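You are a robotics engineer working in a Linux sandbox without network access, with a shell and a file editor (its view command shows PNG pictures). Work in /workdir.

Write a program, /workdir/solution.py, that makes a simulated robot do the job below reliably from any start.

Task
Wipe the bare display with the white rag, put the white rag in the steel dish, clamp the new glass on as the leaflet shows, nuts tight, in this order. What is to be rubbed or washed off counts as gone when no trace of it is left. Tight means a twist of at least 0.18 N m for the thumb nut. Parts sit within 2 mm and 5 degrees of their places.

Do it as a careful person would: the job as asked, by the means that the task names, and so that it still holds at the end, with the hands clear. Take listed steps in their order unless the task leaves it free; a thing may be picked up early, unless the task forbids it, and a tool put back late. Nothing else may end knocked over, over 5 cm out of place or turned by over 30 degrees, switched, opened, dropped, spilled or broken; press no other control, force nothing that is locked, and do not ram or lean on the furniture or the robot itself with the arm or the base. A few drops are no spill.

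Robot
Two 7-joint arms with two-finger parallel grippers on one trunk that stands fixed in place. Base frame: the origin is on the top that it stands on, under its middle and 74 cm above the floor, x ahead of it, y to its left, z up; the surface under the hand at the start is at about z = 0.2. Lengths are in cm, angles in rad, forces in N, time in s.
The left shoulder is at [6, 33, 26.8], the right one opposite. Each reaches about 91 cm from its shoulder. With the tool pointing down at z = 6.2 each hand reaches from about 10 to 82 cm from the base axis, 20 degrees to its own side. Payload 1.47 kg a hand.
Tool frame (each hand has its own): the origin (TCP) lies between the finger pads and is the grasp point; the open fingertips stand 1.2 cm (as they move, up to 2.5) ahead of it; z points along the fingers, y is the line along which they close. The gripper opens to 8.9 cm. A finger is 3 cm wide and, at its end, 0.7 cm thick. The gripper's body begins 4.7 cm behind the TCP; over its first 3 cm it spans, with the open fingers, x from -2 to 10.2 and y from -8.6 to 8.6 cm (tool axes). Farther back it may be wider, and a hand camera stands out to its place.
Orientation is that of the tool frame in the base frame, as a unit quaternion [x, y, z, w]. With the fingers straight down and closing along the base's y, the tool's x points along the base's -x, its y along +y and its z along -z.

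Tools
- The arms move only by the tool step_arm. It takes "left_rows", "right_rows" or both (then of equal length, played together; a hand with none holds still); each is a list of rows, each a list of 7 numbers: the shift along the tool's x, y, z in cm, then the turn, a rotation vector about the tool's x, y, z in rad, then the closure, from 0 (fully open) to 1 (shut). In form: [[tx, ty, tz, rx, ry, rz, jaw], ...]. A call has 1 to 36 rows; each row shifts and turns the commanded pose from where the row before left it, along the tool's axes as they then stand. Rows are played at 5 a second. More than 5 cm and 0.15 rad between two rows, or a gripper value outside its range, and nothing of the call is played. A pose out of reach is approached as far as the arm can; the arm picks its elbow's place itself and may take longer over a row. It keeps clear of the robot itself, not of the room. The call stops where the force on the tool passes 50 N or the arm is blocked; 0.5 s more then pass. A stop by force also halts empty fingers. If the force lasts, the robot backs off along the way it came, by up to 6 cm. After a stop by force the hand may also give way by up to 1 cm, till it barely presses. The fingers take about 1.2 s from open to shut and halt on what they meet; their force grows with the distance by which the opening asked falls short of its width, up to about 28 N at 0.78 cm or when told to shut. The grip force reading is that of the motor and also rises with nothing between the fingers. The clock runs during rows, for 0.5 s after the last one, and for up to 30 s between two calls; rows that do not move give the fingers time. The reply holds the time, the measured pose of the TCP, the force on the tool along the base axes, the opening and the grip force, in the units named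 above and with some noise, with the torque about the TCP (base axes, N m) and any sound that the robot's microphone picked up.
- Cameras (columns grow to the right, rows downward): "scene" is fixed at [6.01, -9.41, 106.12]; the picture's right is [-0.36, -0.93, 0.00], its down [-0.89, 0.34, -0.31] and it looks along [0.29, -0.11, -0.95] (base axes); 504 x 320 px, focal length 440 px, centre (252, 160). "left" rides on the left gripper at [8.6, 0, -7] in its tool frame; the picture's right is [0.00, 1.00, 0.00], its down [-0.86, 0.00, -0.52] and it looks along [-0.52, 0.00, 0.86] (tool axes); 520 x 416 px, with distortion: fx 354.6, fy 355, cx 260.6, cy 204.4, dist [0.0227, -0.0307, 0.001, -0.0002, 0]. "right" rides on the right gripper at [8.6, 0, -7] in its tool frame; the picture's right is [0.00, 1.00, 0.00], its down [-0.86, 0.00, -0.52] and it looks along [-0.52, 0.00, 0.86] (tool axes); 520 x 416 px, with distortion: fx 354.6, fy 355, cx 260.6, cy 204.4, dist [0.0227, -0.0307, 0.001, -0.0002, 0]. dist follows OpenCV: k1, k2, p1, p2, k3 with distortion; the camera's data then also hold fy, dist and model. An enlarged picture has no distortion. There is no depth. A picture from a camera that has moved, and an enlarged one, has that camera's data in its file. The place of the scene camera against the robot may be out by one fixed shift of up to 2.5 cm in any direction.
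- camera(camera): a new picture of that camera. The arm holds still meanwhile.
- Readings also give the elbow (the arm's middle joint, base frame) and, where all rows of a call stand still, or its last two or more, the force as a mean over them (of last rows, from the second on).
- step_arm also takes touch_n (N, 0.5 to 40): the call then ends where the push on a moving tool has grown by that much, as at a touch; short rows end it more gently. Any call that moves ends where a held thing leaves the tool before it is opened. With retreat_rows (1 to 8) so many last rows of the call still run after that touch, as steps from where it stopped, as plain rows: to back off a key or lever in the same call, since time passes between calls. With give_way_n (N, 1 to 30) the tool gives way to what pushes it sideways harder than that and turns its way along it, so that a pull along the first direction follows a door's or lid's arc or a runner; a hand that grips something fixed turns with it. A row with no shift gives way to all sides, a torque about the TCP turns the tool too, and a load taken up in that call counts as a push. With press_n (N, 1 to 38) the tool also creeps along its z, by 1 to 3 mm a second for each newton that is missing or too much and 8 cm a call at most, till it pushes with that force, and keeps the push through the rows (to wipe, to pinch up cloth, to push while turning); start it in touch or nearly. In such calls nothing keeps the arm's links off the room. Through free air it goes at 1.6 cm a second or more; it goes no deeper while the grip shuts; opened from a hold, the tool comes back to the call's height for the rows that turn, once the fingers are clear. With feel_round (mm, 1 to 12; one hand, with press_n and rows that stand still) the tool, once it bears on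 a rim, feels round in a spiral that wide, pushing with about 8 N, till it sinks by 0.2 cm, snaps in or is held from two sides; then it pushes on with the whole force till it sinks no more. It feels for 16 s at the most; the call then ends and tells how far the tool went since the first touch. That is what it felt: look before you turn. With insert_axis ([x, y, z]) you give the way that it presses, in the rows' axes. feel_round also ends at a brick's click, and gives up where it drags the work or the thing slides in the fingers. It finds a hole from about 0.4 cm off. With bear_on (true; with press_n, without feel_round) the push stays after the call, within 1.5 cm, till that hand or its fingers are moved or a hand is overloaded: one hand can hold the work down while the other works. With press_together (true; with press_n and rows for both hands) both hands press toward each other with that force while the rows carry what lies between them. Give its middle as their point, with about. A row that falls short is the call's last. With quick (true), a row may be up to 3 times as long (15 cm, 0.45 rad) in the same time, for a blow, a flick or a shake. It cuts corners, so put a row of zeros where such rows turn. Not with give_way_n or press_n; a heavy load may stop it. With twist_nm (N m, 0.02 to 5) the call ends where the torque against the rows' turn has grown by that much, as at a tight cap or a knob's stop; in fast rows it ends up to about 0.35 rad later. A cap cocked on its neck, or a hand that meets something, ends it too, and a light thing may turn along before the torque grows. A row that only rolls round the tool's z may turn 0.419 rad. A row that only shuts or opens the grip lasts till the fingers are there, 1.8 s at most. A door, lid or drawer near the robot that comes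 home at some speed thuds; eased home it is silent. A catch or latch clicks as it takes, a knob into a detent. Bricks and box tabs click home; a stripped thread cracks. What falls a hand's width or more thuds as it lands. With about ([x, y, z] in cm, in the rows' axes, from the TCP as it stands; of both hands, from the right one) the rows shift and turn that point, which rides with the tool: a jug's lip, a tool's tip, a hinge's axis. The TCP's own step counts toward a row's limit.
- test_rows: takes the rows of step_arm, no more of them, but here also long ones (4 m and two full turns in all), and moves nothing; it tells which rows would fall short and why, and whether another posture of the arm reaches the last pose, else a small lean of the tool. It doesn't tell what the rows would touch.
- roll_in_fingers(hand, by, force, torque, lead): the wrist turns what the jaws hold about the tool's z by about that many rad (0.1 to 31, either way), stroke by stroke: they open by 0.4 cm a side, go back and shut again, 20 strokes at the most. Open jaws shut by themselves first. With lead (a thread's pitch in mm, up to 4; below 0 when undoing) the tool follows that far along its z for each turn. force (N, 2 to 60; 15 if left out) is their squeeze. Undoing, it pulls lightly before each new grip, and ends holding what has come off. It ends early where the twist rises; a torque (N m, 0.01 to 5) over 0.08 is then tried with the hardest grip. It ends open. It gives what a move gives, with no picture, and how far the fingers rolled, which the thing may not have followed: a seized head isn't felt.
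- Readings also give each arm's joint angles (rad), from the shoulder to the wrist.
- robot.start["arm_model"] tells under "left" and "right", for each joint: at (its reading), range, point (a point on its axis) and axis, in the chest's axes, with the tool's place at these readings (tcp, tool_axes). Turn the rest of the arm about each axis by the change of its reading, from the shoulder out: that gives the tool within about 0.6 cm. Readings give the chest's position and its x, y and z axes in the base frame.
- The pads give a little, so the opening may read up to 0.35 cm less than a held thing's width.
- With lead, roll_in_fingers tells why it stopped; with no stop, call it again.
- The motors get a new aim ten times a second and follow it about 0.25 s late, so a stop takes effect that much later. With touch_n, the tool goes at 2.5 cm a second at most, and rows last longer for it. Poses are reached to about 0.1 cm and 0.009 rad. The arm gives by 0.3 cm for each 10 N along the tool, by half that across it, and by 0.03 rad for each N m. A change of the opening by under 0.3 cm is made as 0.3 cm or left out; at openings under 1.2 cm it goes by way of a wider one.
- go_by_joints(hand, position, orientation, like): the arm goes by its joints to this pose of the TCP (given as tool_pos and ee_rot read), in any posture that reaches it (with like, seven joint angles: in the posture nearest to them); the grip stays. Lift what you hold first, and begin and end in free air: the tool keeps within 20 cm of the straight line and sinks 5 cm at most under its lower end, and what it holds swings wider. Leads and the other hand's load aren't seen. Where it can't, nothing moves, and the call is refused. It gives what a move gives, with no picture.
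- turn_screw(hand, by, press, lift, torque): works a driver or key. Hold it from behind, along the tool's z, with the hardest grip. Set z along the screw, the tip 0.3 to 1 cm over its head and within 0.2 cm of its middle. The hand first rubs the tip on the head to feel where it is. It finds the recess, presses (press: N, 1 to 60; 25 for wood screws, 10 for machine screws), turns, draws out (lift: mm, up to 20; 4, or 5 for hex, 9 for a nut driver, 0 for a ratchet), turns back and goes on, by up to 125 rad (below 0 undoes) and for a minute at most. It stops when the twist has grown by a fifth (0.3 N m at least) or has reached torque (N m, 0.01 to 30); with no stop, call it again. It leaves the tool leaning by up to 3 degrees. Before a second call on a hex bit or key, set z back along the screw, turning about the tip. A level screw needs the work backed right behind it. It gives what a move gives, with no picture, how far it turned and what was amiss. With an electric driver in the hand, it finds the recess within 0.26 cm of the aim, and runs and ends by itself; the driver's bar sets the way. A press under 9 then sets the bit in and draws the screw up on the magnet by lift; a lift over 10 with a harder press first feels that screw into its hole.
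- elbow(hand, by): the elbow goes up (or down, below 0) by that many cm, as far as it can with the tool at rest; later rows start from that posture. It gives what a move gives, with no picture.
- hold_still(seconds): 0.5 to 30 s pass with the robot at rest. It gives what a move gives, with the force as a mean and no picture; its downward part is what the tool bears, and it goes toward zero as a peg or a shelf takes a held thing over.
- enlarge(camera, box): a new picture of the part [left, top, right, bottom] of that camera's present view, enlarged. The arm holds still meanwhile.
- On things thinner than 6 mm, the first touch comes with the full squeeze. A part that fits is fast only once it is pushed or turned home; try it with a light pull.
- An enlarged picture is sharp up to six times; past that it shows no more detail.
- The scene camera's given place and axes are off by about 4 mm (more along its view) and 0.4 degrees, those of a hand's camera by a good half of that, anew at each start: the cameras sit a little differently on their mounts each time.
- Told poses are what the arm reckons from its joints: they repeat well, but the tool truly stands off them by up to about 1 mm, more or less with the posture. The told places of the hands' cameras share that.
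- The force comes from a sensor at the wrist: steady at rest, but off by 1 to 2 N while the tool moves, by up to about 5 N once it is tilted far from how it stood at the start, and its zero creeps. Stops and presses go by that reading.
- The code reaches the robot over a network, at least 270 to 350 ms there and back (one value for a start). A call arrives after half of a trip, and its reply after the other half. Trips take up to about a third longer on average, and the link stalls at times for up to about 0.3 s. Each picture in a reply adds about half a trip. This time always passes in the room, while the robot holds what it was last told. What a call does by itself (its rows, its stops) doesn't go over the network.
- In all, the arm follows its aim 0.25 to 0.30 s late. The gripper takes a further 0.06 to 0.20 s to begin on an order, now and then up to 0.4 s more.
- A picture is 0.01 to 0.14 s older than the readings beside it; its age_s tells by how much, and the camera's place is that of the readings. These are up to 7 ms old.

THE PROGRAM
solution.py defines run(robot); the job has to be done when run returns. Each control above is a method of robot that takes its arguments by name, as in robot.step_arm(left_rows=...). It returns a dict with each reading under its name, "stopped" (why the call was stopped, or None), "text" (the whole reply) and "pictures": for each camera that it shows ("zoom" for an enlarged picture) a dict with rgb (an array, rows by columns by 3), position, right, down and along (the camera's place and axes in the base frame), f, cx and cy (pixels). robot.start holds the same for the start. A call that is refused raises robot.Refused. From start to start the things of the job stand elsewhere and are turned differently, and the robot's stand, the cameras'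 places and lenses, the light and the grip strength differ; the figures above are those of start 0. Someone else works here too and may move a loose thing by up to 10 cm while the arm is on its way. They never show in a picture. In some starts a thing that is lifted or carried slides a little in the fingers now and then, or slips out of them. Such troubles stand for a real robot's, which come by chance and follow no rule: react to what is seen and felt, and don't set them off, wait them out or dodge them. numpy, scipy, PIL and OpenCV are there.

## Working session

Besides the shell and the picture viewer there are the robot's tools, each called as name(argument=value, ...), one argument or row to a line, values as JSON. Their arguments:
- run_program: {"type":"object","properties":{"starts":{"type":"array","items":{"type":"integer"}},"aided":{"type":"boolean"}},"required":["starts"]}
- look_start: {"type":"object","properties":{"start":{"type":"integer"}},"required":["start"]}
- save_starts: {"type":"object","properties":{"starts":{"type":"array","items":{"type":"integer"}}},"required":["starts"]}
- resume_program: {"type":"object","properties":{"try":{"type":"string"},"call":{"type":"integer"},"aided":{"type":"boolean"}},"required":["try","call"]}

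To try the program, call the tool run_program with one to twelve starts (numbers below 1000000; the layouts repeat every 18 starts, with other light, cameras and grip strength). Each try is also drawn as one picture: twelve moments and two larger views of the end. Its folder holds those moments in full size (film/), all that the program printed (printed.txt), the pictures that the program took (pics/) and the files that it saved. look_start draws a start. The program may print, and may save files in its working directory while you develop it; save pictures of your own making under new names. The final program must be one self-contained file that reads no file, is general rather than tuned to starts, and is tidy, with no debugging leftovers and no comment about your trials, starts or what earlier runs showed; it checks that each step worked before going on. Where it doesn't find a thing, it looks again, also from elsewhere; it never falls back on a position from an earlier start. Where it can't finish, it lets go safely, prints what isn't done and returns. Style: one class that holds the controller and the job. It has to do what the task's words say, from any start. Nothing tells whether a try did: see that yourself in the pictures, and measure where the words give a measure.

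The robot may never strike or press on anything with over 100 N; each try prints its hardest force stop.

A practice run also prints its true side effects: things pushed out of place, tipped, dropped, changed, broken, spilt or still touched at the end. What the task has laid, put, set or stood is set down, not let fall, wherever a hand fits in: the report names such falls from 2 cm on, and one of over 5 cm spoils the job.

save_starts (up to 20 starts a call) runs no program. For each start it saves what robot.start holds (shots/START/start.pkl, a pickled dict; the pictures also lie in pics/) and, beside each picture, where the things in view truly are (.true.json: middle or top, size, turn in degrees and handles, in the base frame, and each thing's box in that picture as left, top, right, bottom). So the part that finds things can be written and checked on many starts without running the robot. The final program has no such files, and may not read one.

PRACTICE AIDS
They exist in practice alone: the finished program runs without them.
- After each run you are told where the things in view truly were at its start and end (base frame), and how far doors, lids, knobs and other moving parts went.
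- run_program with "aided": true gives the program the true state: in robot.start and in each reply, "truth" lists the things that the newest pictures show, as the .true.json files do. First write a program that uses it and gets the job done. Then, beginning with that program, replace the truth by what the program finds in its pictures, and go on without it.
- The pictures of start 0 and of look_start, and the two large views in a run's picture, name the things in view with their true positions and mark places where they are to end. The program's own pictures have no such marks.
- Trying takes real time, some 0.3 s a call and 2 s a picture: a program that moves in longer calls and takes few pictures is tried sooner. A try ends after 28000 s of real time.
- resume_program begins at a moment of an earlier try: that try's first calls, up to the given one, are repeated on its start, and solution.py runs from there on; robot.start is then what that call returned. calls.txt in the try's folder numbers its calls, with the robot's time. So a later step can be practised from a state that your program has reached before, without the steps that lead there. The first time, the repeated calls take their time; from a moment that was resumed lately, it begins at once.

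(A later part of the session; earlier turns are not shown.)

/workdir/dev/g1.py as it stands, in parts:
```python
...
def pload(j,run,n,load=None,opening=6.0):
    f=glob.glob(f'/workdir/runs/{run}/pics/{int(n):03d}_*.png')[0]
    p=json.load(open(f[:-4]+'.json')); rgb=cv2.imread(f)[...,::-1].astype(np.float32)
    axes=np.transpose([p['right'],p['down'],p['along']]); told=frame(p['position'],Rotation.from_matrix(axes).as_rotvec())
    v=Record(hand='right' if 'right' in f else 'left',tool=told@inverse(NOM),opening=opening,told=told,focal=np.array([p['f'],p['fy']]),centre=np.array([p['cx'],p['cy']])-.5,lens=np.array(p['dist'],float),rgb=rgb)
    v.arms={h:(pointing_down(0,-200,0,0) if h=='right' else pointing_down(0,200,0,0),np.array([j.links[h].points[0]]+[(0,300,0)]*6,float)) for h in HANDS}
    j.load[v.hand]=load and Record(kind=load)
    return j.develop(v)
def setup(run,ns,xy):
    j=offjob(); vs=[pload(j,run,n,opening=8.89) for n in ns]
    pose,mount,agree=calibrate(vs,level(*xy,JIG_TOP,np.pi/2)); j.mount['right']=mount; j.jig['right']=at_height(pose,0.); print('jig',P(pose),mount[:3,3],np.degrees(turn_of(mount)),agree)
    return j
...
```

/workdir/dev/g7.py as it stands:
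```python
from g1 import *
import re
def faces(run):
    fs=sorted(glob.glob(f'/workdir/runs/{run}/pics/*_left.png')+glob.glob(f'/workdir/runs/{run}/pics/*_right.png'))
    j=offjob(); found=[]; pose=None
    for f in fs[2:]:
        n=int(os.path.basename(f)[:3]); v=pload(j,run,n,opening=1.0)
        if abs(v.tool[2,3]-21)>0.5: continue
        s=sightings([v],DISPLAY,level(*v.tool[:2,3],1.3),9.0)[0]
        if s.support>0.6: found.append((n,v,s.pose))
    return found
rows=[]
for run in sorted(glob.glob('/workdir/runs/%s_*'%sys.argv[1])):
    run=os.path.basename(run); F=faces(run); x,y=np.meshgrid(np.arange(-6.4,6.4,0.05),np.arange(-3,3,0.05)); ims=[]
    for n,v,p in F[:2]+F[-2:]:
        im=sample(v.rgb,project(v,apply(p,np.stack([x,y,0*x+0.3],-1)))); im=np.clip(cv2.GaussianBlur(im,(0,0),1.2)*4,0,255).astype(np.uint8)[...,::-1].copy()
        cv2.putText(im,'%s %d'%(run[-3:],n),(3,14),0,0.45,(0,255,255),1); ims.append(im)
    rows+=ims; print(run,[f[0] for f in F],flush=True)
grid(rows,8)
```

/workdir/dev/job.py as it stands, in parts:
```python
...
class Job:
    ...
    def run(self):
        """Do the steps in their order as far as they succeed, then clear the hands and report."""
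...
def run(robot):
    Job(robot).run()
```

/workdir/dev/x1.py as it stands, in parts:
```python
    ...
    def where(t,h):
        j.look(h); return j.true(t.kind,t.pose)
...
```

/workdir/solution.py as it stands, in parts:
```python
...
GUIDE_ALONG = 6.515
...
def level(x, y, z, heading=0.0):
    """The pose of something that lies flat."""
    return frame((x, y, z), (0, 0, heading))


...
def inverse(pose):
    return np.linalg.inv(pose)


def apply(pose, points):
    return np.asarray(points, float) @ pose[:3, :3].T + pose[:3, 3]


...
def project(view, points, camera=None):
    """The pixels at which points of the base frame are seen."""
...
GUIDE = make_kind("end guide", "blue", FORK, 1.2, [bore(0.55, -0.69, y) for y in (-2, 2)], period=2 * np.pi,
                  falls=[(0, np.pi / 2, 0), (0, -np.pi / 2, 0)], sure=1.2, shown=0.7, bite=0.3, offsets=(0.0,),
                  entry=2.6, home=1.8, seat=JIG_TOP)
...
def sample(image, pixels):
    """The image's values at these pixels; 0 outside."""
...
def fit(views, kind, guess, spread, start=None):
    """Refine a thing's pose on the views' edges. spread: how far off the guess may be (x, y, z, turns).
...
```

```bash
cd /workdir/dev; OMP_NUM_THREADS=1 python3 g8.py 049 > g8.txt; grep -E "start|jig|pad" g8.txt | sed -E 's/(display|glass) \([^)]*\) [0-9.]+ \| //g' | grep -v -E "pad \(\S+ \S+ -0\.(1[5-9]|[2-4])"; cd ..; for r in runs/049_*; do echo -n "$r: "; awk '{t=$2; if (NR>1 && $4=="step_arm" && t-p>5.2 && NR>95) printf "%s(%.0fs) ", $1, t-p; p=t} END {print "/", NR}' $r/calls.txt; done; ls runs/049_start659/pics | grep png | tail -30 | tr '\n' ' '; echo; grep camera runs/049_start659/calls.txt | tail -30 | awk '{printf "%s ",$1}'; ls runs/049_start663/film runs/049_start666/film
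```

```text
049_start659
  jig (27.92 -20.04 1.40 90.1° t0.0) 1.00 [21, 23, 26, 28]
  236 tool (0.01 0.06 9.81 -0.1° t0.0) pad (-0.07 0.05 -0.05 0.0° t0.3) 0.97
049_start660
  jig (27.81 -14.97 1.40 89.9° t0.0) 1.00 [22, 24, 27, 29]
  190 tool (-0.08 0.04 9.82 -0.3° t0.2) pad (0.01 0.02 0.02 -0.1° t0.4) 0.97
049_start661
  jig (23.03 -20.01 1.40 90.1° t0.0) 1.00 [21, 23, 26, 28]
  196 tool (-0.00 0.05 9.86 0.2° t0.3) pad (-0.06 -0.03 -0.03 0.1° t0.6) 0.96
049_start662
  jig (23.05 -15.03 1.40 90.1° t0.0) 1.00 [21, 23, 26, 28]
  187 tool (-0.04 -0.07 9.81 179.7° t0.2) pad (0.02 -0.06 -0.07 -0.0° t0.1) 0.98
049_start663
  jig (28.10 -19.98 1.40 89.9° t0.0) 1.00 [21, 23, 26, 28]
  193 tool (-0.04 -0.10 9.87 179.8° t0.5) pad (-0.04 -0.03 0.00 -0.1° t0.2) 0.99
049_start664
  jig (27.91 -14.91 1.40 89.9° t0.0) 1.00 [22, 24, 27, 29]
  192 tool (0.12 -0.02 9.85 0.1° t0.3) pad (0.04 -0.10 0.02 0.1° t0.1) 1.00
049_start665
  jig (27.96 -24.91 1.40 90.1° t0.0) 1.00 [21, 23, 26, 28]
  188 tool (0.21 -0.03 9.85 179.6° t0.1) pad (0.01 0.03 -0.03 -0.2° t0.4) 0.96
049_start666
  jig (28.08 -25.16 1.40 89.9° t0.0) 1.00 [21, 23, 26, 28]
  200 tool (-0.13 -0.06 9.81 180.0° t0.4) pad (-0.01 -0.01 -0.03 -0.0° t0.0) 0.99
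049_start667
  jig (27.87 -19.96 1.40 90.1° t0.0) 1.00 [21, 23, 26, 28]
  172 tool (0.09 -0.06 9.84 179.8° t0.1) pad (-0.15 -0.05 -0.02 0.2° t1.4) 0.86
  180 tool (0.02 0.03 9.81 179.9° t2.3) pad (-0.15 -0.02 -0.01 0.2° t1.3) 0.86
  216 tool (0.08 -0.02 9.81 179.9° t0.1) pad (0.02 -0.03 -0.03 0.1° t0.0) 0.99
049_start668
  jig (27.88 -19.94 1.40 90.0° t0.0) 1.00 [36, 38, 41, 43]
  223 tool (0.09 -0.04 9.90 -0.1° t0.1) pad (0.01 -0.08 0.01 -0.0° t0.2) 0.98
049_start669
  jig (27.96 -19.95 1.40 90.1° t0.0) 1.00 [21, 23, 26, 28]
  186 tool (0.13 0.02 9.85 -0.5° t0.1) pad (-0.04 -0.07 -0.04 -0.3° t0.3) 0.98
049_start671
  jig (28.05 -20.01 1.40 89.9° t0.0) 1.00 [21, 23, 26, 28]
  188 tool (-0.02 -0.01 9.84 179.8° t0.3) pad (-0.04 0.06 -0.02 -0.3° t0.1) 0.96
runs/049_start659: 120(5s) 217(7s) / 327
runs/049_start660: 192(5s) 216(11s) / 312
runs/049_start661: / 304
runs/049_start662: 173(6s) / 295
runs/049_start663: / 305
runs/049_start664: 175(7s) / 299
runs/049_start665: 99(7s) 117(18s) / 281
runs/049_start666: / 286
runs/049_start667: 119(11s) 199(6s) / 309
runs/049_start668: 116(6s) 149(6s) / 311
runs/049_start669: / 273
runs/049_start671: 181(7s) / 305
200_right.png 207_right.png 210_right.png 215_right.png 220_right.png 226_right.png 230_right.png 236_right.png 240_right.png 248_right.png 252_right.png 260_right.png 264_right.png 271_right.png 276_right.png 281_right.png 284_right.png 292_right.png 295_right.png 300_right.png 303_right.png 310_right.png 313_right.png 318_right.png 324_left.png 331_left.png 334_left.png 339_left.png 366_right.png 374_right.png 
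165 171 174 179 183 189 193 198 202 209 213 220 224 231 235 240 243 250 253 258 261 267 270 275 281 287 290 295 317 324 runs/049_start663/film:
00_0s.png
01_32s.png
02_75s.png
03_100s.png
04_130s.png
05_188s.png
06_234s.png
07_328s.png
08_406s.png
09_508s.png
10_857s.png
11_908s.png

runs/049_start666/film:
00_0s.png
01_30s.png
02_64s.png
03_100s.png
04_129s.png
05_166s.png
06_219s.png
07_274s.png
08_344s.png
09_474s.png
10_717s.png
11_881s.png
```

View /workdir/runs/049_start666/film.png

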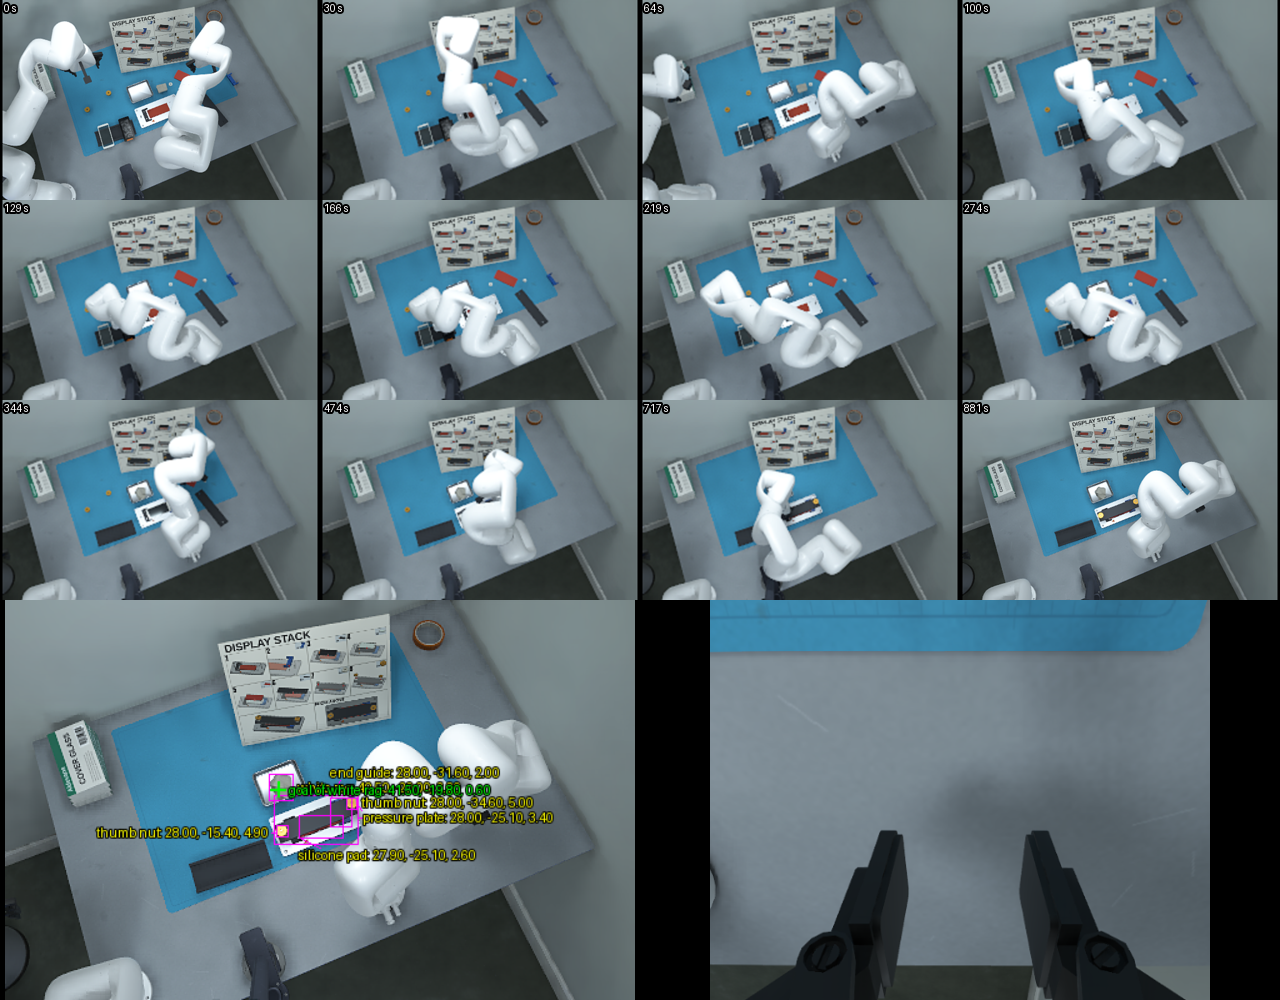

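```bash
cd /workdir/dev; ls ../runs/049_start666/pics | grep png | sed -n 20,34p | tr '\n' ' '; echo; ls ../runs/049_start663/pics | grep png | tail -3 | tr '\n' ' '; python3 - <<'E'
import cv2,glob,os,numpy as np,json
def pic(run,n):
    f=glob.glob(f'/workdir/runs/{run}/pics/{n:03d}_*.png')[0]; im=np.clip(cv2.imread(f)*1.3,0,255).astype(np.uint8)
    cv2.putText(im,f'{run[-3:]} {n}',(5,25),0,0.9,(0,255,255),2); return im
def ns(run): return [int(os.path.basename(f)[:3]) for f in sorted(glob.glob(f'/workdir/runs/{run}/pics/*.png'))]
a=[n for n in ns('049_start666') if 100<n<135][:4]
ims=[pic('049_start666',n) for n in a[:2]]+[pic('049_start663',n) for n in ns('049_start663')[-2:]]+[pic('049_start659',n) for n in (236,260,276,281,300,318,339,374)]
cv2.imwrite('m.png',np.vstack([np.hstack(ims[i:i+4]) for i in range(0,12,4)]))
E
sed -n 209,222p ../runs/049_start659/calls.txt
```

```text
083_right.png 086_right.png 096_right.png 099_right.png 109_right.png 111_right.png 113_right.png 120_right.png 124_right.png 131_right.png 136_right.png 141_right.png 145_right.png 151_right.png 155_right.png 
316_left.png 344_right.png 350_right.png 209 447.6 s camera
210 451.5 s go_by_joints
211 454.8 s go_by_joints
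212 456.4 s step_arm
213 456.8 s camera
214 458.4 s step_arm
215 462.5 s step_arm
216 464.6 s step_arm
217 471.9 s step_arm
218 473.5 s step_arm
219 475.1 s step_arm
220 475.5 s camera
221 477.5 s step_arm
222 479.8 s go_by_joints
```

View /workdir/dev/m.png

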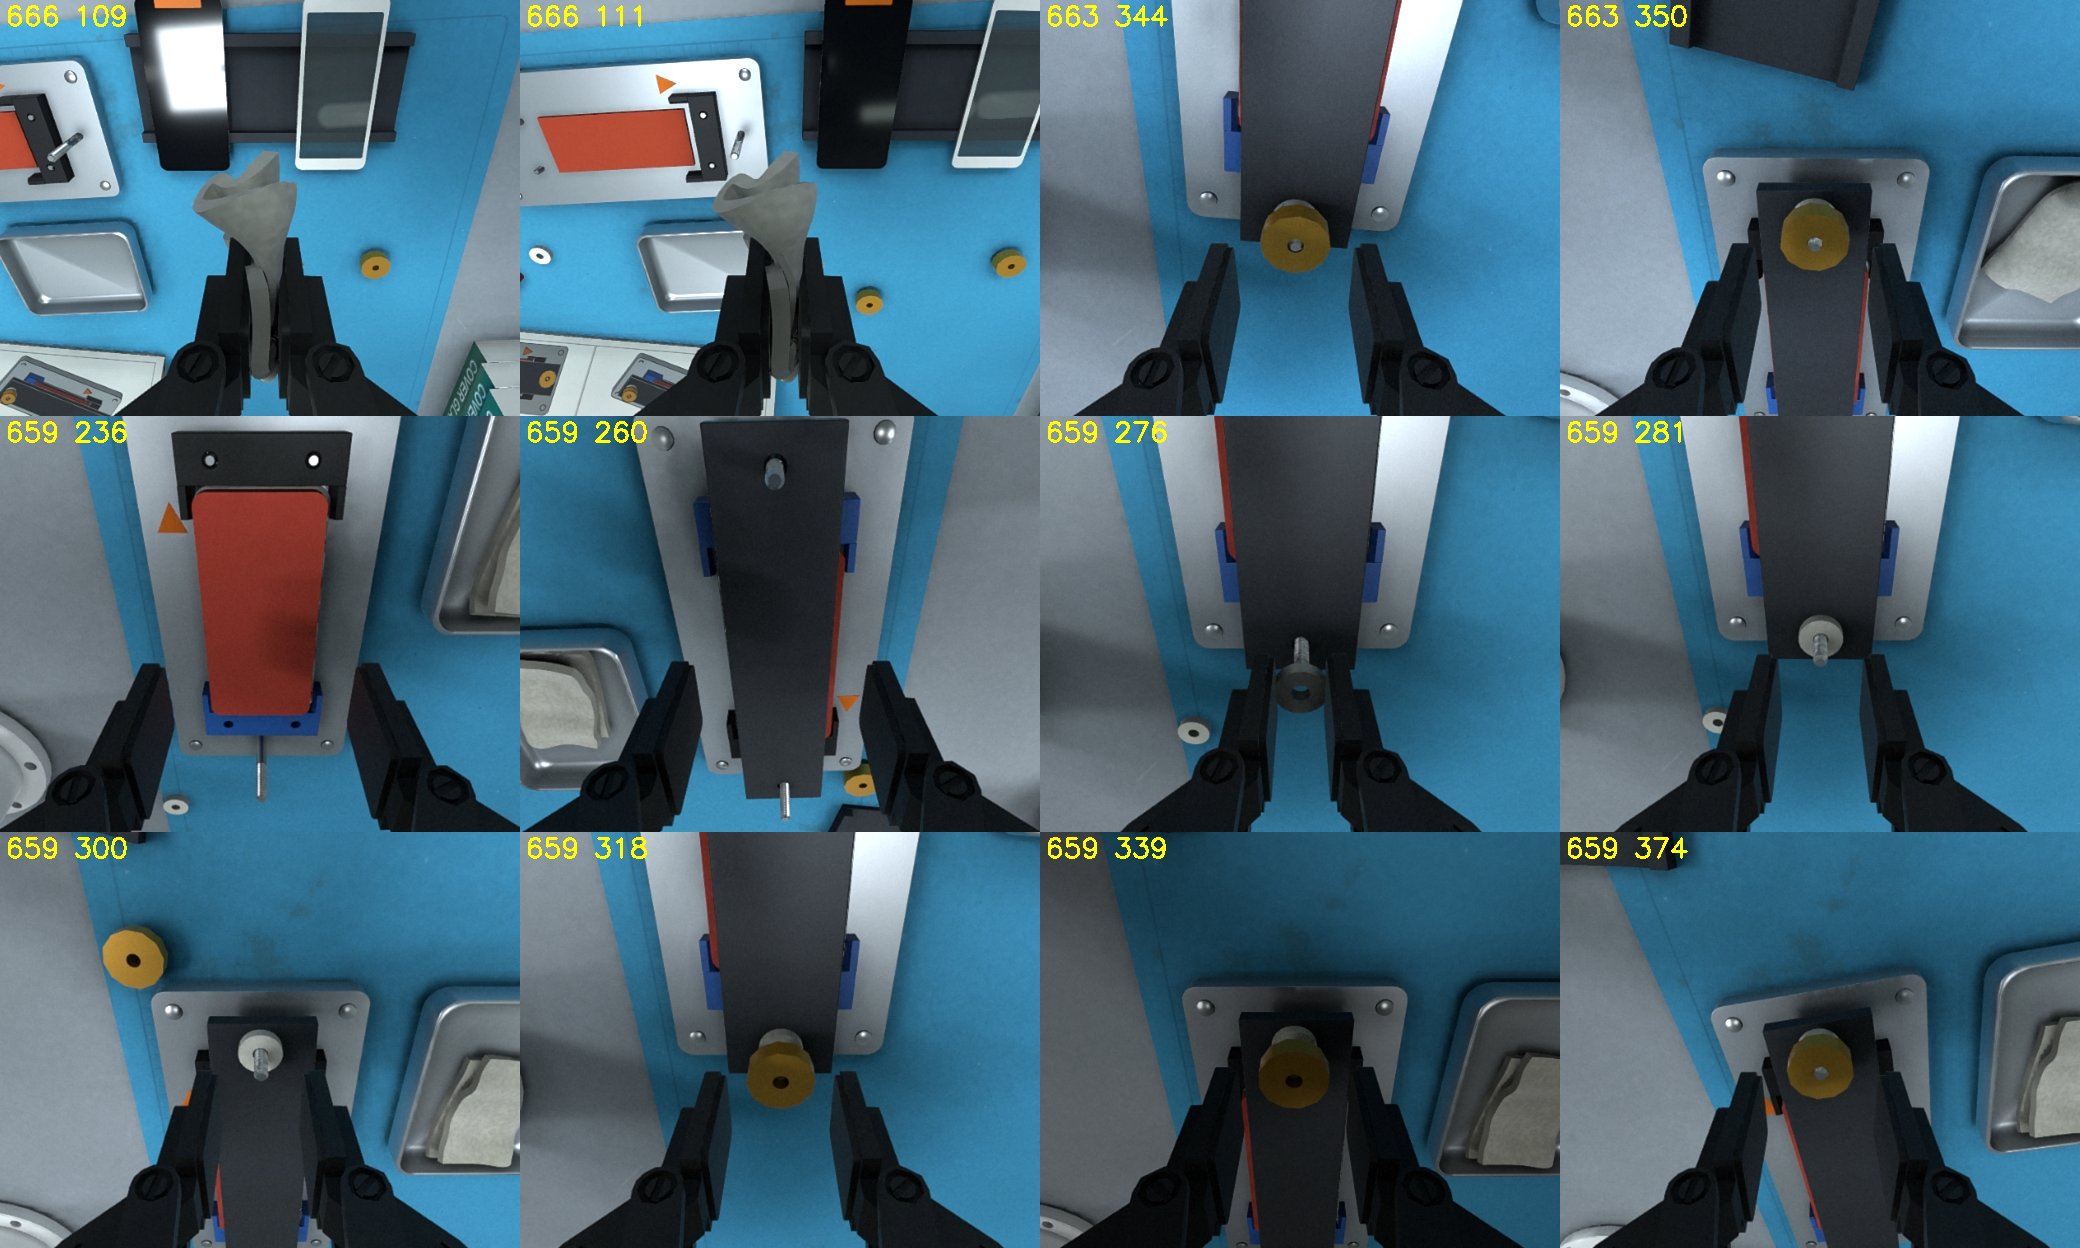

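```bash
cd /workdir/dev; cat > g13.py <<'E'
from g1 import *
run='049_start659'; j=setup(run,(21,23,26,28),(28,-20)); jig=j.jig['right']
for n in (236,260,281,318,339,374):
    if not glob.glob(f'/workdir/runs/{run}/pics/{n:03d}_right.png'): continue
    v=pload(j,run,n,None,4.0); r=v.rgb; red=(r[...,0]-r[...,1])/(r.sum(2)+20); out=[]
    ys=np.arange(2.3,3.3,0.005)
    for x in (-5,-4,-3,-2,3,4,5):
        px=project(v,apply(jig,np.c_[0*ys+x,ys,0*ys+3.0])); p=sample(red.astype(np.float32),px)
        if (px.min()>1 and px[:,1].max()<414 and p.max()>0.2): out.append('%d:%.2f'%(x,ys[np.where(p>(p.max()+p[-1])/2)[0][-1]]-2.75))
    g=fit([v],GUIDE,jig@level(-GUIDE_ALONG,0,GUIDE.seat),(0.3,0.3,0.02,0.005,0.005,0.01))
    print(n,'pad edge off across',out,'guide',P(inverse(jig)@g.pose),'%.2f'%g.support)
E
python3 g13.py; python3 g7.py 049 >/dev/null; python3 - <<'E'
import cv2,glob,numpy as np
a=cv2.imread('m.png'); ims=[np.clip(cv2.imread(glob.glob(f'/workdir/runs/049_start666/pics/{n}_*.png')[0])*1.3,0,255).astype(np.uint8) for n in (113,120,151,200)]
b=np.hstack(ims); b=cv2.resize(b,(a.shape[1],int(b.shape[0]*a.shape[1]/b.shape[1]))); cv2.imwrite('m.png',np.vstack([a,b]))
E
md5sum ../solution.py final_v8.py
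```

```text
jig (27.92 -20.04 1.40 90.1° t0.0) [ 0.4   0.02 -0.76] [0.04 0.12 0.05] 1.0
236 pad edge off across ['-5:0.07', '-4:0.08', '-3:0.03', '-2:0.03', '3:0.03', '4:0.03', '5:0.05'] guide (-6.59 -0.05 1.40 -0.1° t0.0) 0.75
260 pad edge off across ['-5:0.15', '-4:0.14', '-3:0.13', '-2:0.13', '3:0.09', '4:0.24', '5:0.23'] guide (-6.53 0.04 1.40 0.0° t0.0) 0.31
281 pad edge off across ['-5:0.19', '-4:0.12', '-3:0.11', '-2:0.11'] guide (-6.55 0.04 1.40 -0.0° t0.0) 0.35
318 pad edge off across ['-5:0.19', '-4:0.10', '-3:0.10', '-2:0.09'] guide (-6.57 0.02 1.40 -0.0° t0.0) 0.34
374 pad edge off across ['-5:0.17', '-4:0.21', '-3:0.21', '-2:0.13', '3:0.09', '4:0.08', '5:0.08'] guide (-6.53 0.00 1.40 0.0° t0.0) 0.21
680aacba0f867ad379ca0d8edb9d8dfb  ../solution.py
680aacba0f867ad379ca0d8edb9d8dfb  final_v8.py
```

View /workdir/dev/m.png

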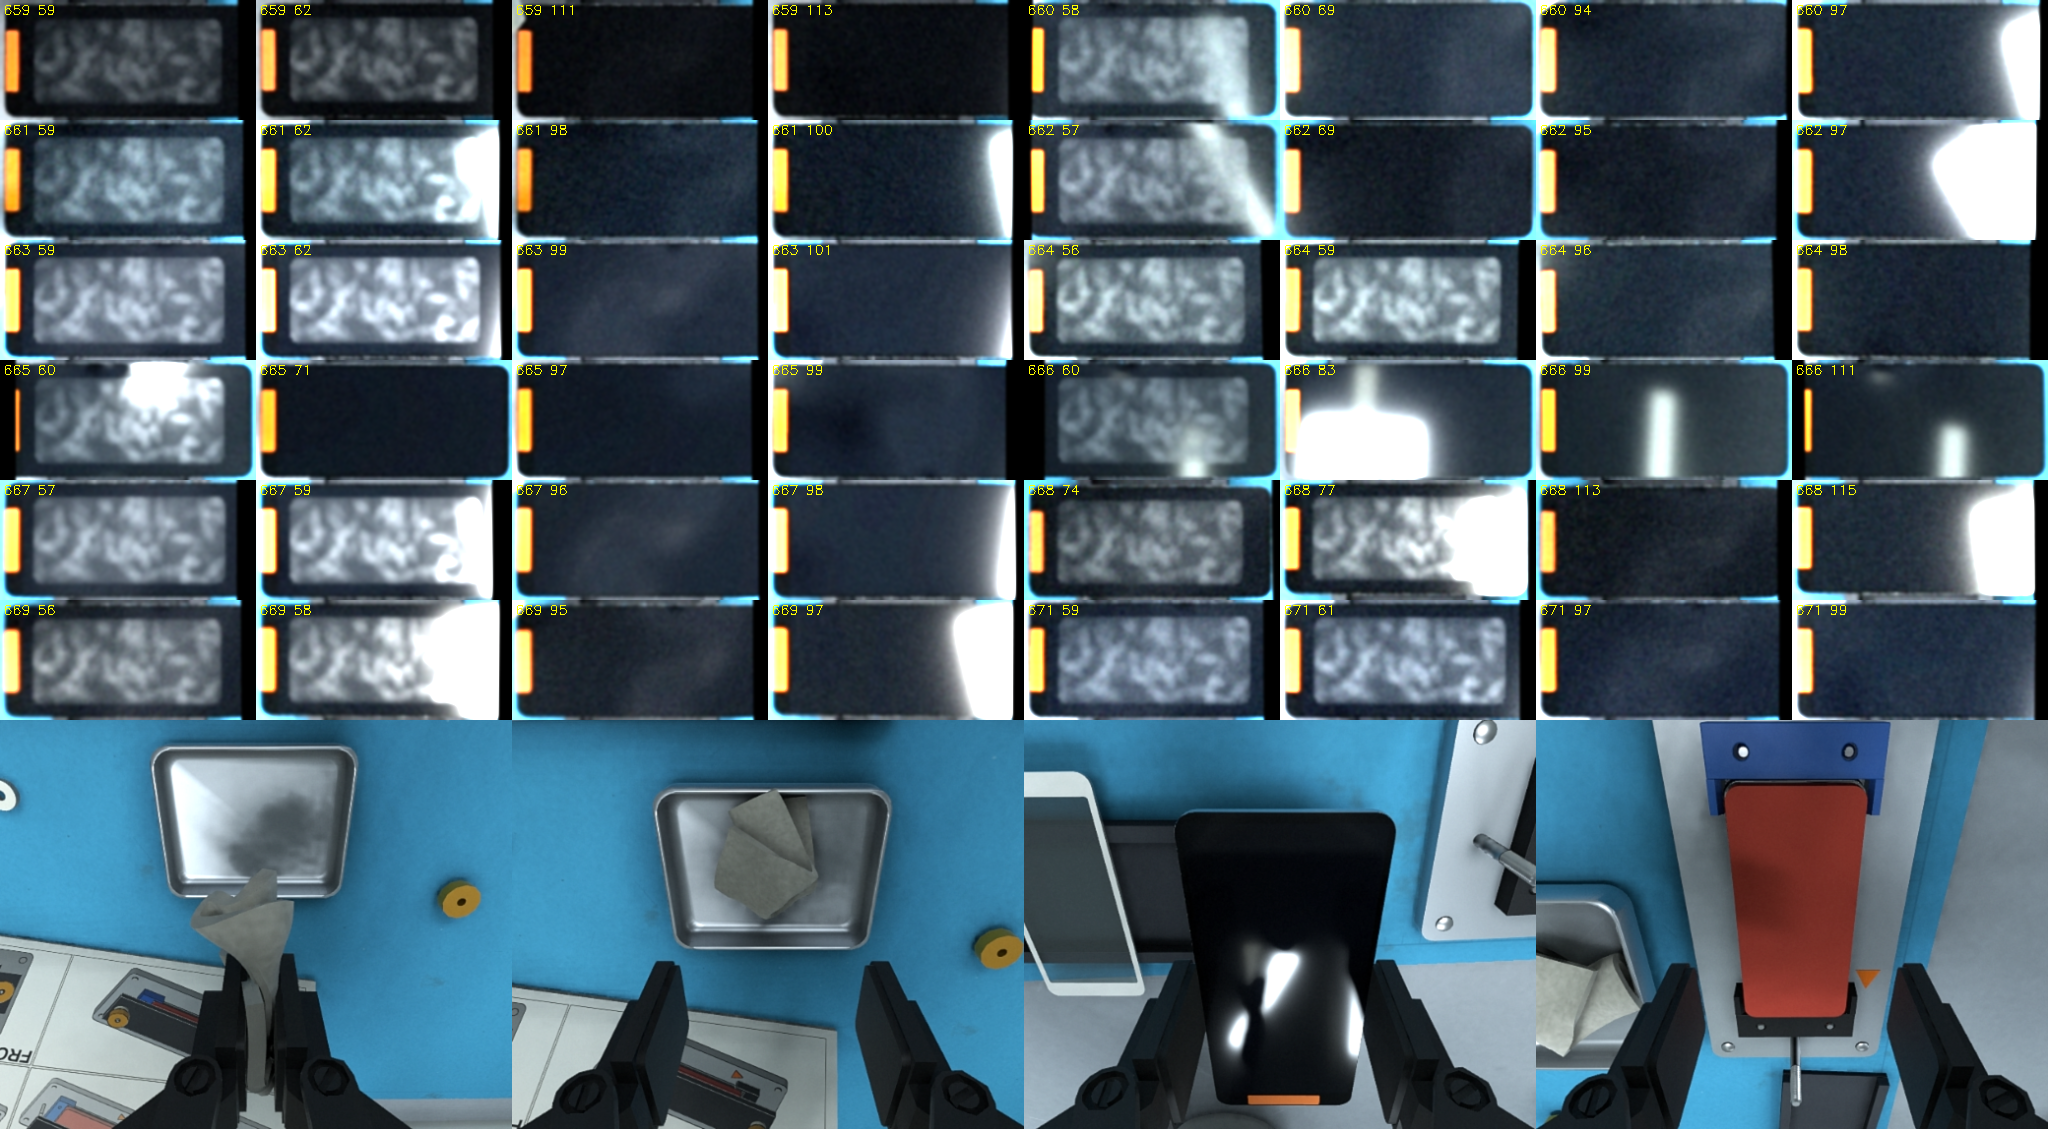

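run_program(
  starts=[670,672,673,674,675,676],
)

```text
start 670: the program ran to its end; ended at 923 s after 310 calls; force stops 0; side effects: none; picture: runs/050_start670/film.png
truly, at the start (base frame, cm): white rag middle [38.9, -31.3, 1.5], its own corners [[40.6, -28.7, 2.2], [41.4, -29.4, 1.6], [41.2, -29.4, 1.0], [39.9, -29.1, 0.5]], 31% lying open; bare display middle [20.9, -7.5, 1.5], turned -4.0 degrees; dish top [41.5, -19.8, 0.6], turned -90.0 degrees; end guide middle [42.7, -59.5, 0.8], turned -178.0 degrees; cover glass middle [21.8, 3.4, 1.4], turned -4.0 degrees; silicone pad middle [40.4, -43.2, 0.6], turned 169.0 degrees; pressure plate middle [20.1, -56.4, 0.6], turned 10.0 degrees; nylon washer middle [45.2, -67.3, 0.5], turned 40.0 degrees; thumb nut middle [19.1, -19.7, 0.7], turned 140.0 degrees; thumb nut middle [41.8, 7.6, 0.9], turned 42.0 degrees; leaflet middle [62.8, -18.5, 13.5], turned -90.0 degrees; steel dish middle [41.5, -19.8, 1.3], turned -90.0 degrees; glass rest middle [21.4, -1.6, 0.8], turned -94.0 degrees; stock carton middle [65.1, 26.4, 7.5], turned 3.0 degrees; stock carton middle [65.3, 26.7, 4.5], turned 0.0 degrees; stock carton middle [65.5, 27.0, 1.5], turned -2.0 degrees
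truly, at the end (base frame, cm): white rag middle [42.1, -20.6, 1.4], its own corners [[40.1, -24.4, 0.9], [39.8, -24.6, 1.5], [38.8, -17.1, 1.5], [40.6, -16.8, 1.1]], 55% lying open; bare display middle [28.1, -25.1, 2.0], turned -90.0 degrees; dish top [41.5, -19.8, 0.6], turned -90.0 degrees; end guide middle [28.0, -31.6, 2.0], turned -90.0 degrees; silicone pad middle [28.1, -25.0, 2.6], turned 90.0 degrees; pressure plate middle [28.0, -24.9, 3.4], turned 90.0 degrees; thumb nut middle [28.0, -34.6, 5.0], turned 108.0 degrees; thumb nut middle [28.0, -15.4, 4.9], turned 16.0 degrees
Mishap: the end guide slipped out of the fingers.
Mishap: the washer slipped out of the fingers.
The job is done.

start 672: the program ran to its end; ended at 909 s after 289 calls; force stops 0; side effects: none; picture: runs/050_start672/film.png
truly, at the start (base frame, cm): white rag middle [33.9, -31.4, 1.5], its own corners [[35.5, -28.7, 2.2], [36.4, -29.4, 1.6], [36.2, -29.4, 1.0], [34.9, -29.1, 0.5]], 31% lying open; bare display middle [17.1, -1.6, 1.5], turned 1.0 degrees; dish top [36.5, -19.8, 0.6], turned -90.0 degrees; end guide middle [42.0, -62.2, 0.8], turned -79.0 degrees; cover glass middle [16.9, 9.4, 1.4], turned 1.0 degrees; silicone pad middle [24.5, -44.9, 0.6], turned -82.0 degrees; pressure plate middle [15.4, -61.6, 0.6], turned -177.0 degrees; nylon washer middle [33.1, -43.6, 0.5], turned 71.0 degrees; thumb nut middle [32.8, -3.9, 0.9], turned 105.0 degrees; thumb nut middle [27.8, 0.9, 0.9], turned 0.0 degrees; leaflet middle [57.5, -16.5, 13.5], turned -85.0 degrees; steel dish middle [36.5, -19.8, 1.3], turned -90.0 degrees; glass rest middle [17.0, 4.4, 0.8], turned -89.0 degrees; stock carton middle [60.1, 26.4, 7.5], turned 3.0 degrees
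truly, at the end (base frame, cm): white rag middle [37.3, -19.3, 1.4], its own corners [[41.0, -17.5, 2.6], [40.6, -17.7, 3.1], [37.0, -23.7, 1.6], [37.8, -23.6, 1.1]], 55% lying open; bare display middle [23.0, -25.1, 2.0], turned -90.0 degrees; dish top [36.5, -19.8, 0.6], turned -90.0 degrees; end guide middle [23.0, -31.6, 2.0], turned -90.0 degrees; cover glass middle [23.0, -25.0, 2.2], turned -90.0 degrees; silicone pad middle [23.0, -25.0, 2.6], turned -91.0 degrees; pressure plate middle [23.0, -24.9, 3.3], turned -90.0 degrees; nylon washer middle [22.9, -15.3, 4.0], turned 66.0 degrees; thumb nut middle [23.0, -34.6, 4.9], turned 45.0 degrees; thumb nut middle [23.0, -15.4, 4.9], turned -117.0 degrees; stock carton middle [60.1, 26.4, 7.5], turned 3.0 degrees; stock carton middle [60.3, 26.7, 4.5], turned 0.0 degrees; stock carton middle [60.5, 27.0, 1.5], turned -2.0 degrees; steel dish middle [36.5, -19.8, 1.3], turned -90.0 degrees
The job is done.

start 673: the program ran to its end; ended at 856 s after 281 calls; force stops 0; side effects: none; picture: runs/050_start673/film.png
truly, at the start (base frame, cm): white rag middle [38.9, -21.4, 1.5], its own corners [[40.6, -18.7, 2.2], [41.4, -19.4, 1.6], [41.2, -19.4, 1.0], [39.9, -19.1, 0.5]], 31% lying open; bare display middle [29.6, 9.2, 1.5], turned 23.0 degrees; dish top [41.5, -9.8, 0.6], turned -90.0 degrees; end guide middle [23.1, -55.1, 0.8], turned -136.0 degrees; cover glass middle [25.2, 19.3, 1.4], turned 23.0 degrees; silicone pad middle [38.8, -32.7, 0.6], turned -115.0 degrees; pressure plate middle [19.7, -34.1, 0.6], turned -88.0 degrees; nylon washer middle [44.5, -44.9, 0.5], turned 93.0 degrees; nylon washer middle [31.8, -49.5, 0.5], turned -41.0 degrees; thumb nut middle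 [33.5, 0.3, 0.9], turned 75.0 degrees; thumb nut middle [42.0, 7.1, 0.9], turned 33.0 degrees; steel dish middle [41.5, -9.8, 1.3], turned -90.0 degrees; leaflet middle [65.3, -14.0, 13.5], turned -94.0 degrees; glass rest middle [27.2, 14.7, 0.8], turned -67.0 degrees; stock carton middle [65.1, 36.4, 7.5], turned 3.0 degrees
truly, at the end (base frame, cm): white rag middle [41.3, -10.4, 1.3], its own corners [[43.8, -6.4, 1.5], [43.5, -6.9, 2.3], [43.5, -14.2, 1.7], [43.8, -14.1, 0.9]], 54% lying open; dish top [41.5, -9.8, 0.6], turned -90.0 degrees; end guide middle [28.0, -21.5, 2.0], turned -90.0 degrees; cover glass middle [28.0, -15.0, 2.2], turned 90.0 degrees; silicone pad middle [28.1, -15.0, 2.6], turned -90.0 degrees; pressure plate middle [27.9, -15.0, 3.4], turned -90.0 degrees; thumb nut middle [28.0, -24.6, 5.0], turned -76.0 degrees; thumb nut middle [28.0, -5.4, 4.9], turned -139.0 degrees; glass rest middle [27.2, 14.7, 0.8], turned -67.0 degrees; stock carton middle [65.1, 36.4, 7.5], turned 3.0 degrees; stock carton middle [65.3, 36.7, 4.5], turned 0.0 degrees; stock carton middle [65.5, 37.0, 1.5], turned -2.0 degrees
The job is done.

start 674: the program ran to its end; ended at 877 s after 284 calls; force stops 0; side effects: none; picture: runs/050_start674/film.png
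truly, at the start (base frame, cm): white rag middle [38.9, -26.3, 1.5], its own corners [[40.6, -23.7, 2.2], [41.4, -24.4, 1.6], [41.2, -24.4, 1.0], [39.9, -24.1, 0.5]], 31% lying open; bare display middle [24.1, -0.9, 1.5], turned -14.0 degrees; dish top [42.5, -8.4, 0.6], turned -179.0 degrees; end guide middle [44.4, -33.3, 0.8], turned 25.0 degrees; cover glass middle [26.8, 9.8, 1.4], turned -14.0 degrees; silicone pad middle [40.2, -44.1, 0.6], turned -22.0 degrees; pressure plate middle [19.6, -54.9, 0.6], turned -121.0 degrees; nylon washer middle [38.1, -60.6, 0.5], turned 148.0 degrees; nylon washer middle [32.7, -52.2, 0.5], turned -69.0 degrees; thumb nut middle [20.1, -14.6, 0.9], turned 91.0 degrees; thumb nut middle [40.5, 4.5, 0.9], turned 125.0 degrees; steel dish middle [42.5, -8.4, 1.3], turned -179.0 degrees; leaflet middle [64.2, -18.0, 13.5], turned -98.0 degrees; glass rest middle [25.6, 4.9, 0.8], turned -104.0 degrees
truly, at the end (base frame, cm): white rag middle [42.6, -7.9, 2.3], its own corners [[41.4, -10.6, 2.8], [40.7, -9.8, 1.7], [40.5, -9.2, 1.2], [41.5, -9.6, 1.0]], 28% lying open; bare display middle [28.1, -20.0, 2.0], turned -90.0 degrees; dish top [42.5, -8.4, 0.6], turned -179.0 degrees; end guide middle [28.0, -26.5, 2.0], turned -90.0 degrees; silicone pad middle [28.0, -20.0, 2.6], turned -90.0 degrees; pressure plate middle [27.9, -20.0, 3.3], turned -90.0 degrees; thumb nut middle [28.0, -10.4, 4.9], turned -50.0 degrees
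The job is done.

start 675: the program ran to its end; ended at 888 s after 277 calls; force stops 0; side effects: none; picture: runs/050_start675/film.png
truly, at the start (base frame, cm): white rag middle [38.9, -31.4, 1.5], its own corners [[40.5, -28.7, 2.2], [41.4, -29.4, 1.6], [41.2, -29.4, 1.0], [39.9, -29.1, 0.5]], 31% lying open; bare display middle [23.6, -3.2, 1.5], turned 10.0 degrees; dish top [39.6, -18.7, 0.6], turned -80.0 degrees; end guide middle [42.3, -67.3, 0.8], turned 36.0 degrees; cover glass middle [21.6, 7.6, 1.4], turned 10.0 degrees; silicone pad middle [39.8, -43.8, 0.6], turned -94.0 degrees; pressure plate middle [28.7, -59.0, 0.6], turned 88.0 degrees; nylon washer middle [20.2, -32.6, 0.5], turned -132.0 degrees; nylon washer middle [53.3, -44.5, 0.5], turned -148.0 degrees; thumb nut middle [34.4, -3.4, 0.9], turned 92.0 degrees; thumb nut middle [38.9, -5.5, 0.9], turned -86.0 degrees; glass rest middle [22.5, 2.7, 0.8], turned -80.0 degrees; steel dish middle [39.6, -18.7, 1.3], turned -80.0 degrees; leaflet middle [63.9, -17.6, 13.5], turned -96.0 degrees
truly, at the end (base frame, cm): white rag middle [39.9, -18.8, 2.0], its own corners [[37.1, -19.5, 3.4], [37.1, -17.6, 2.5], [36.8, -17.2, 1.2], [37.4, -18.0, 0.9]], 32% lying open; bare display middle [28.0, -25.0, 1.9], turned -90.0 degrees; dish top [39.6, -18.7, 0.6], turned -80.0 degrees; end guide middle [28.0, -31.6, 2.0], turned -90.0 degrees; silicone pad middle [28.0, -25.1, 2.6], turned -90.0 degrees; pressure plate middle [27.9, -25.0, 3.3], turned 90.0 degrees; nylon washer middle [28.0, -15.4, 4.0], turned -41.0 degrees; thumb nut middle [28.0, -15.4, 4.9], turned -81.0 degrees; thumb nut middle [28.0, -34.6, 4.9], turned -116.0 degrees
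The job is done.

start 676: the program ran to its end; ended at 882 s after 280 calls; force stops 0; side effects: none; picture: runs/050_start676/film.png
truly, at the start (base frame, cm): white rag middle [38.9, -26.3, 1.5], its own corners [[40.6, -23.7, 2.2], [41.4, -24.4, 1.6], [41.2, -24.4, 1.0], [39.9, -24.1, 0.5]], 31% lying open; bare display middle [27.9, 0.8, 1.5], turned 24.0 degrees; dish top [41.5, -14.8, 0.6], turned -90.0 degrees; end guide middle [41.0, -42.4, 0.8], turned -4.0 degrees; cover glass middle [23.4, 10.8, 1.4], turned 24.0 degrees; silicone pad middle [32.8, -41.3, 0.6], turned -96.0 degrees; pressure plate middle [22.6, -53.2, 0.6], turned 103.0 degrees; nylon washer middle [49.6, -32.9, 0.5], turned -119.0 degrees; nylon washer middle [31.8, -57.8, 0.5], turned -159.0 degrees; thumb nut middle [43.4, 9.8, 0.9], turned -111.0 degrees; thumb nut middle [40.5, -2.2, 0.9], turned 111.0 degrees; steel dish middle [41.5, -14.8, 1.3], turned -90.0 degrees; leaflet middle [65.1, -22.6, 13.5], turned -93.0 degrees; glass rest middle [25.5, 6.3, 0.8], turned -66.0 degrees
truly, at the end (base frame, cm): white rag middle [40.7, -15.7, 1.3], its own corners [[44.0, -12.4, 1.5], [43.6, -12.6, 2.1], [42.0, -19.6, 1.6], [42.6, -19.8, 1.0]], 55% lying open; dish top [41.5, -14.8, 0.6], turned -90.0 degrees; end guide middle [28.0, -26.5, 2.0], turned -90.0 degrees; silicone pad middle [28.1, -20.0, 2.6], turned -90.0 degrees; pressure plate middle [27.9, -19.9, 3.3], turned 90.0 degrees; nylon washer middle [27.9, -10.3, 4.0], turned -150.0 degrees; thumb nut middle [28.0, -10.4, 4.9], turned -95.0 degrees; stock carton middle [65.1, 31.4, 7.5], turned 3.0 degrees; stock carton middle [65.3, 31.7, 4.5], turned 0.0 degrees
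The job is done.
```

```bash
cd /workdir/dev; python3 g7.py 050 >/dev/null; python3 - <<'E'
import cv2,glob,numpy as np
a=cv2.imread('m.png'); ims=[]
for s in (674,676):
    for f in sorted(glob.glob(f'/workdir/runs/050_start{s}/pics/*.png'))[-2:]:
        im=np.clip(cv2.imread(f)*1.3,0,255).astype(np.uint8); cv2.putText(im,f'{s} '+f.split('/')[-1][:3],(5,25),0,0.9,(0,255,255),2); ims.append(im)
b=np.hstack(ims); b=cv2.resize(b,(a.shape[1],int(b.shape[0]*a.shape[1]/b.shape[1]))); cv2.imwrite('m.png',np.vstack([a,b]))
E
md5sum ../solution.py ../runs/050_start676/solution.py ../runs/049_start659/solution.py
```

```text
680aacba0f867ad379ca0d8edb9d8dfb  ../solution.py
680aacba0f867ad379ca0d8edb9d8dfb  ../runs/050_start676/solution.py
680aacba0f867ad379ca0d8edb9d8dfb  ../runs/049_start659/solution.py
```

View /workdir/dev/m.png

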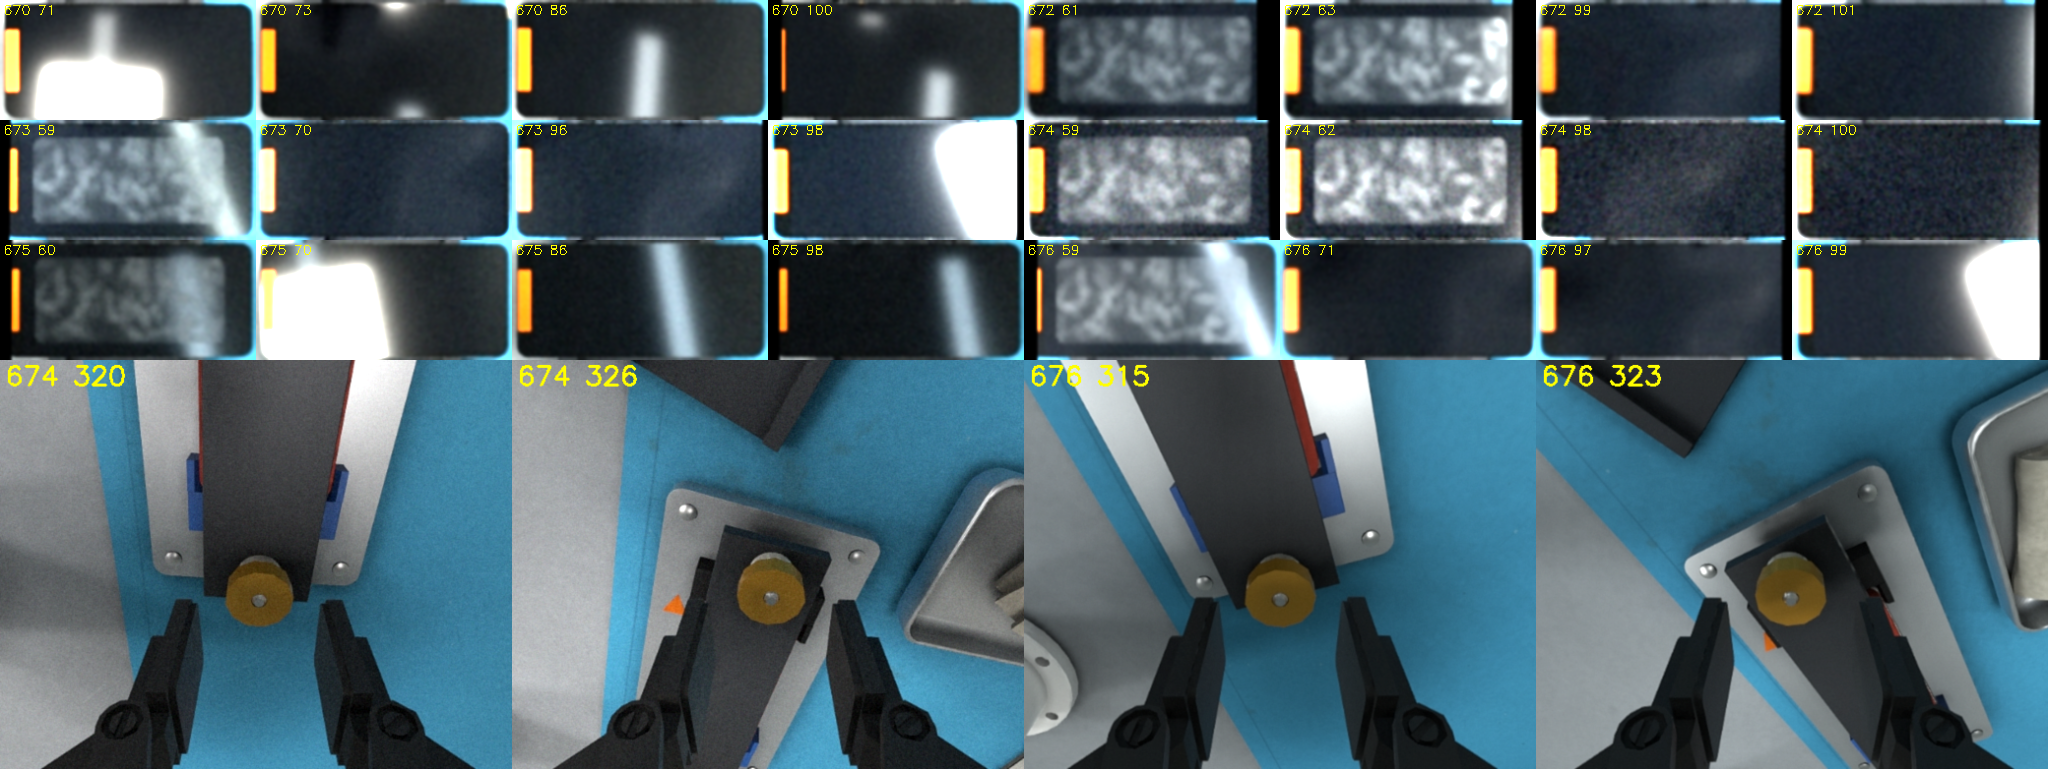

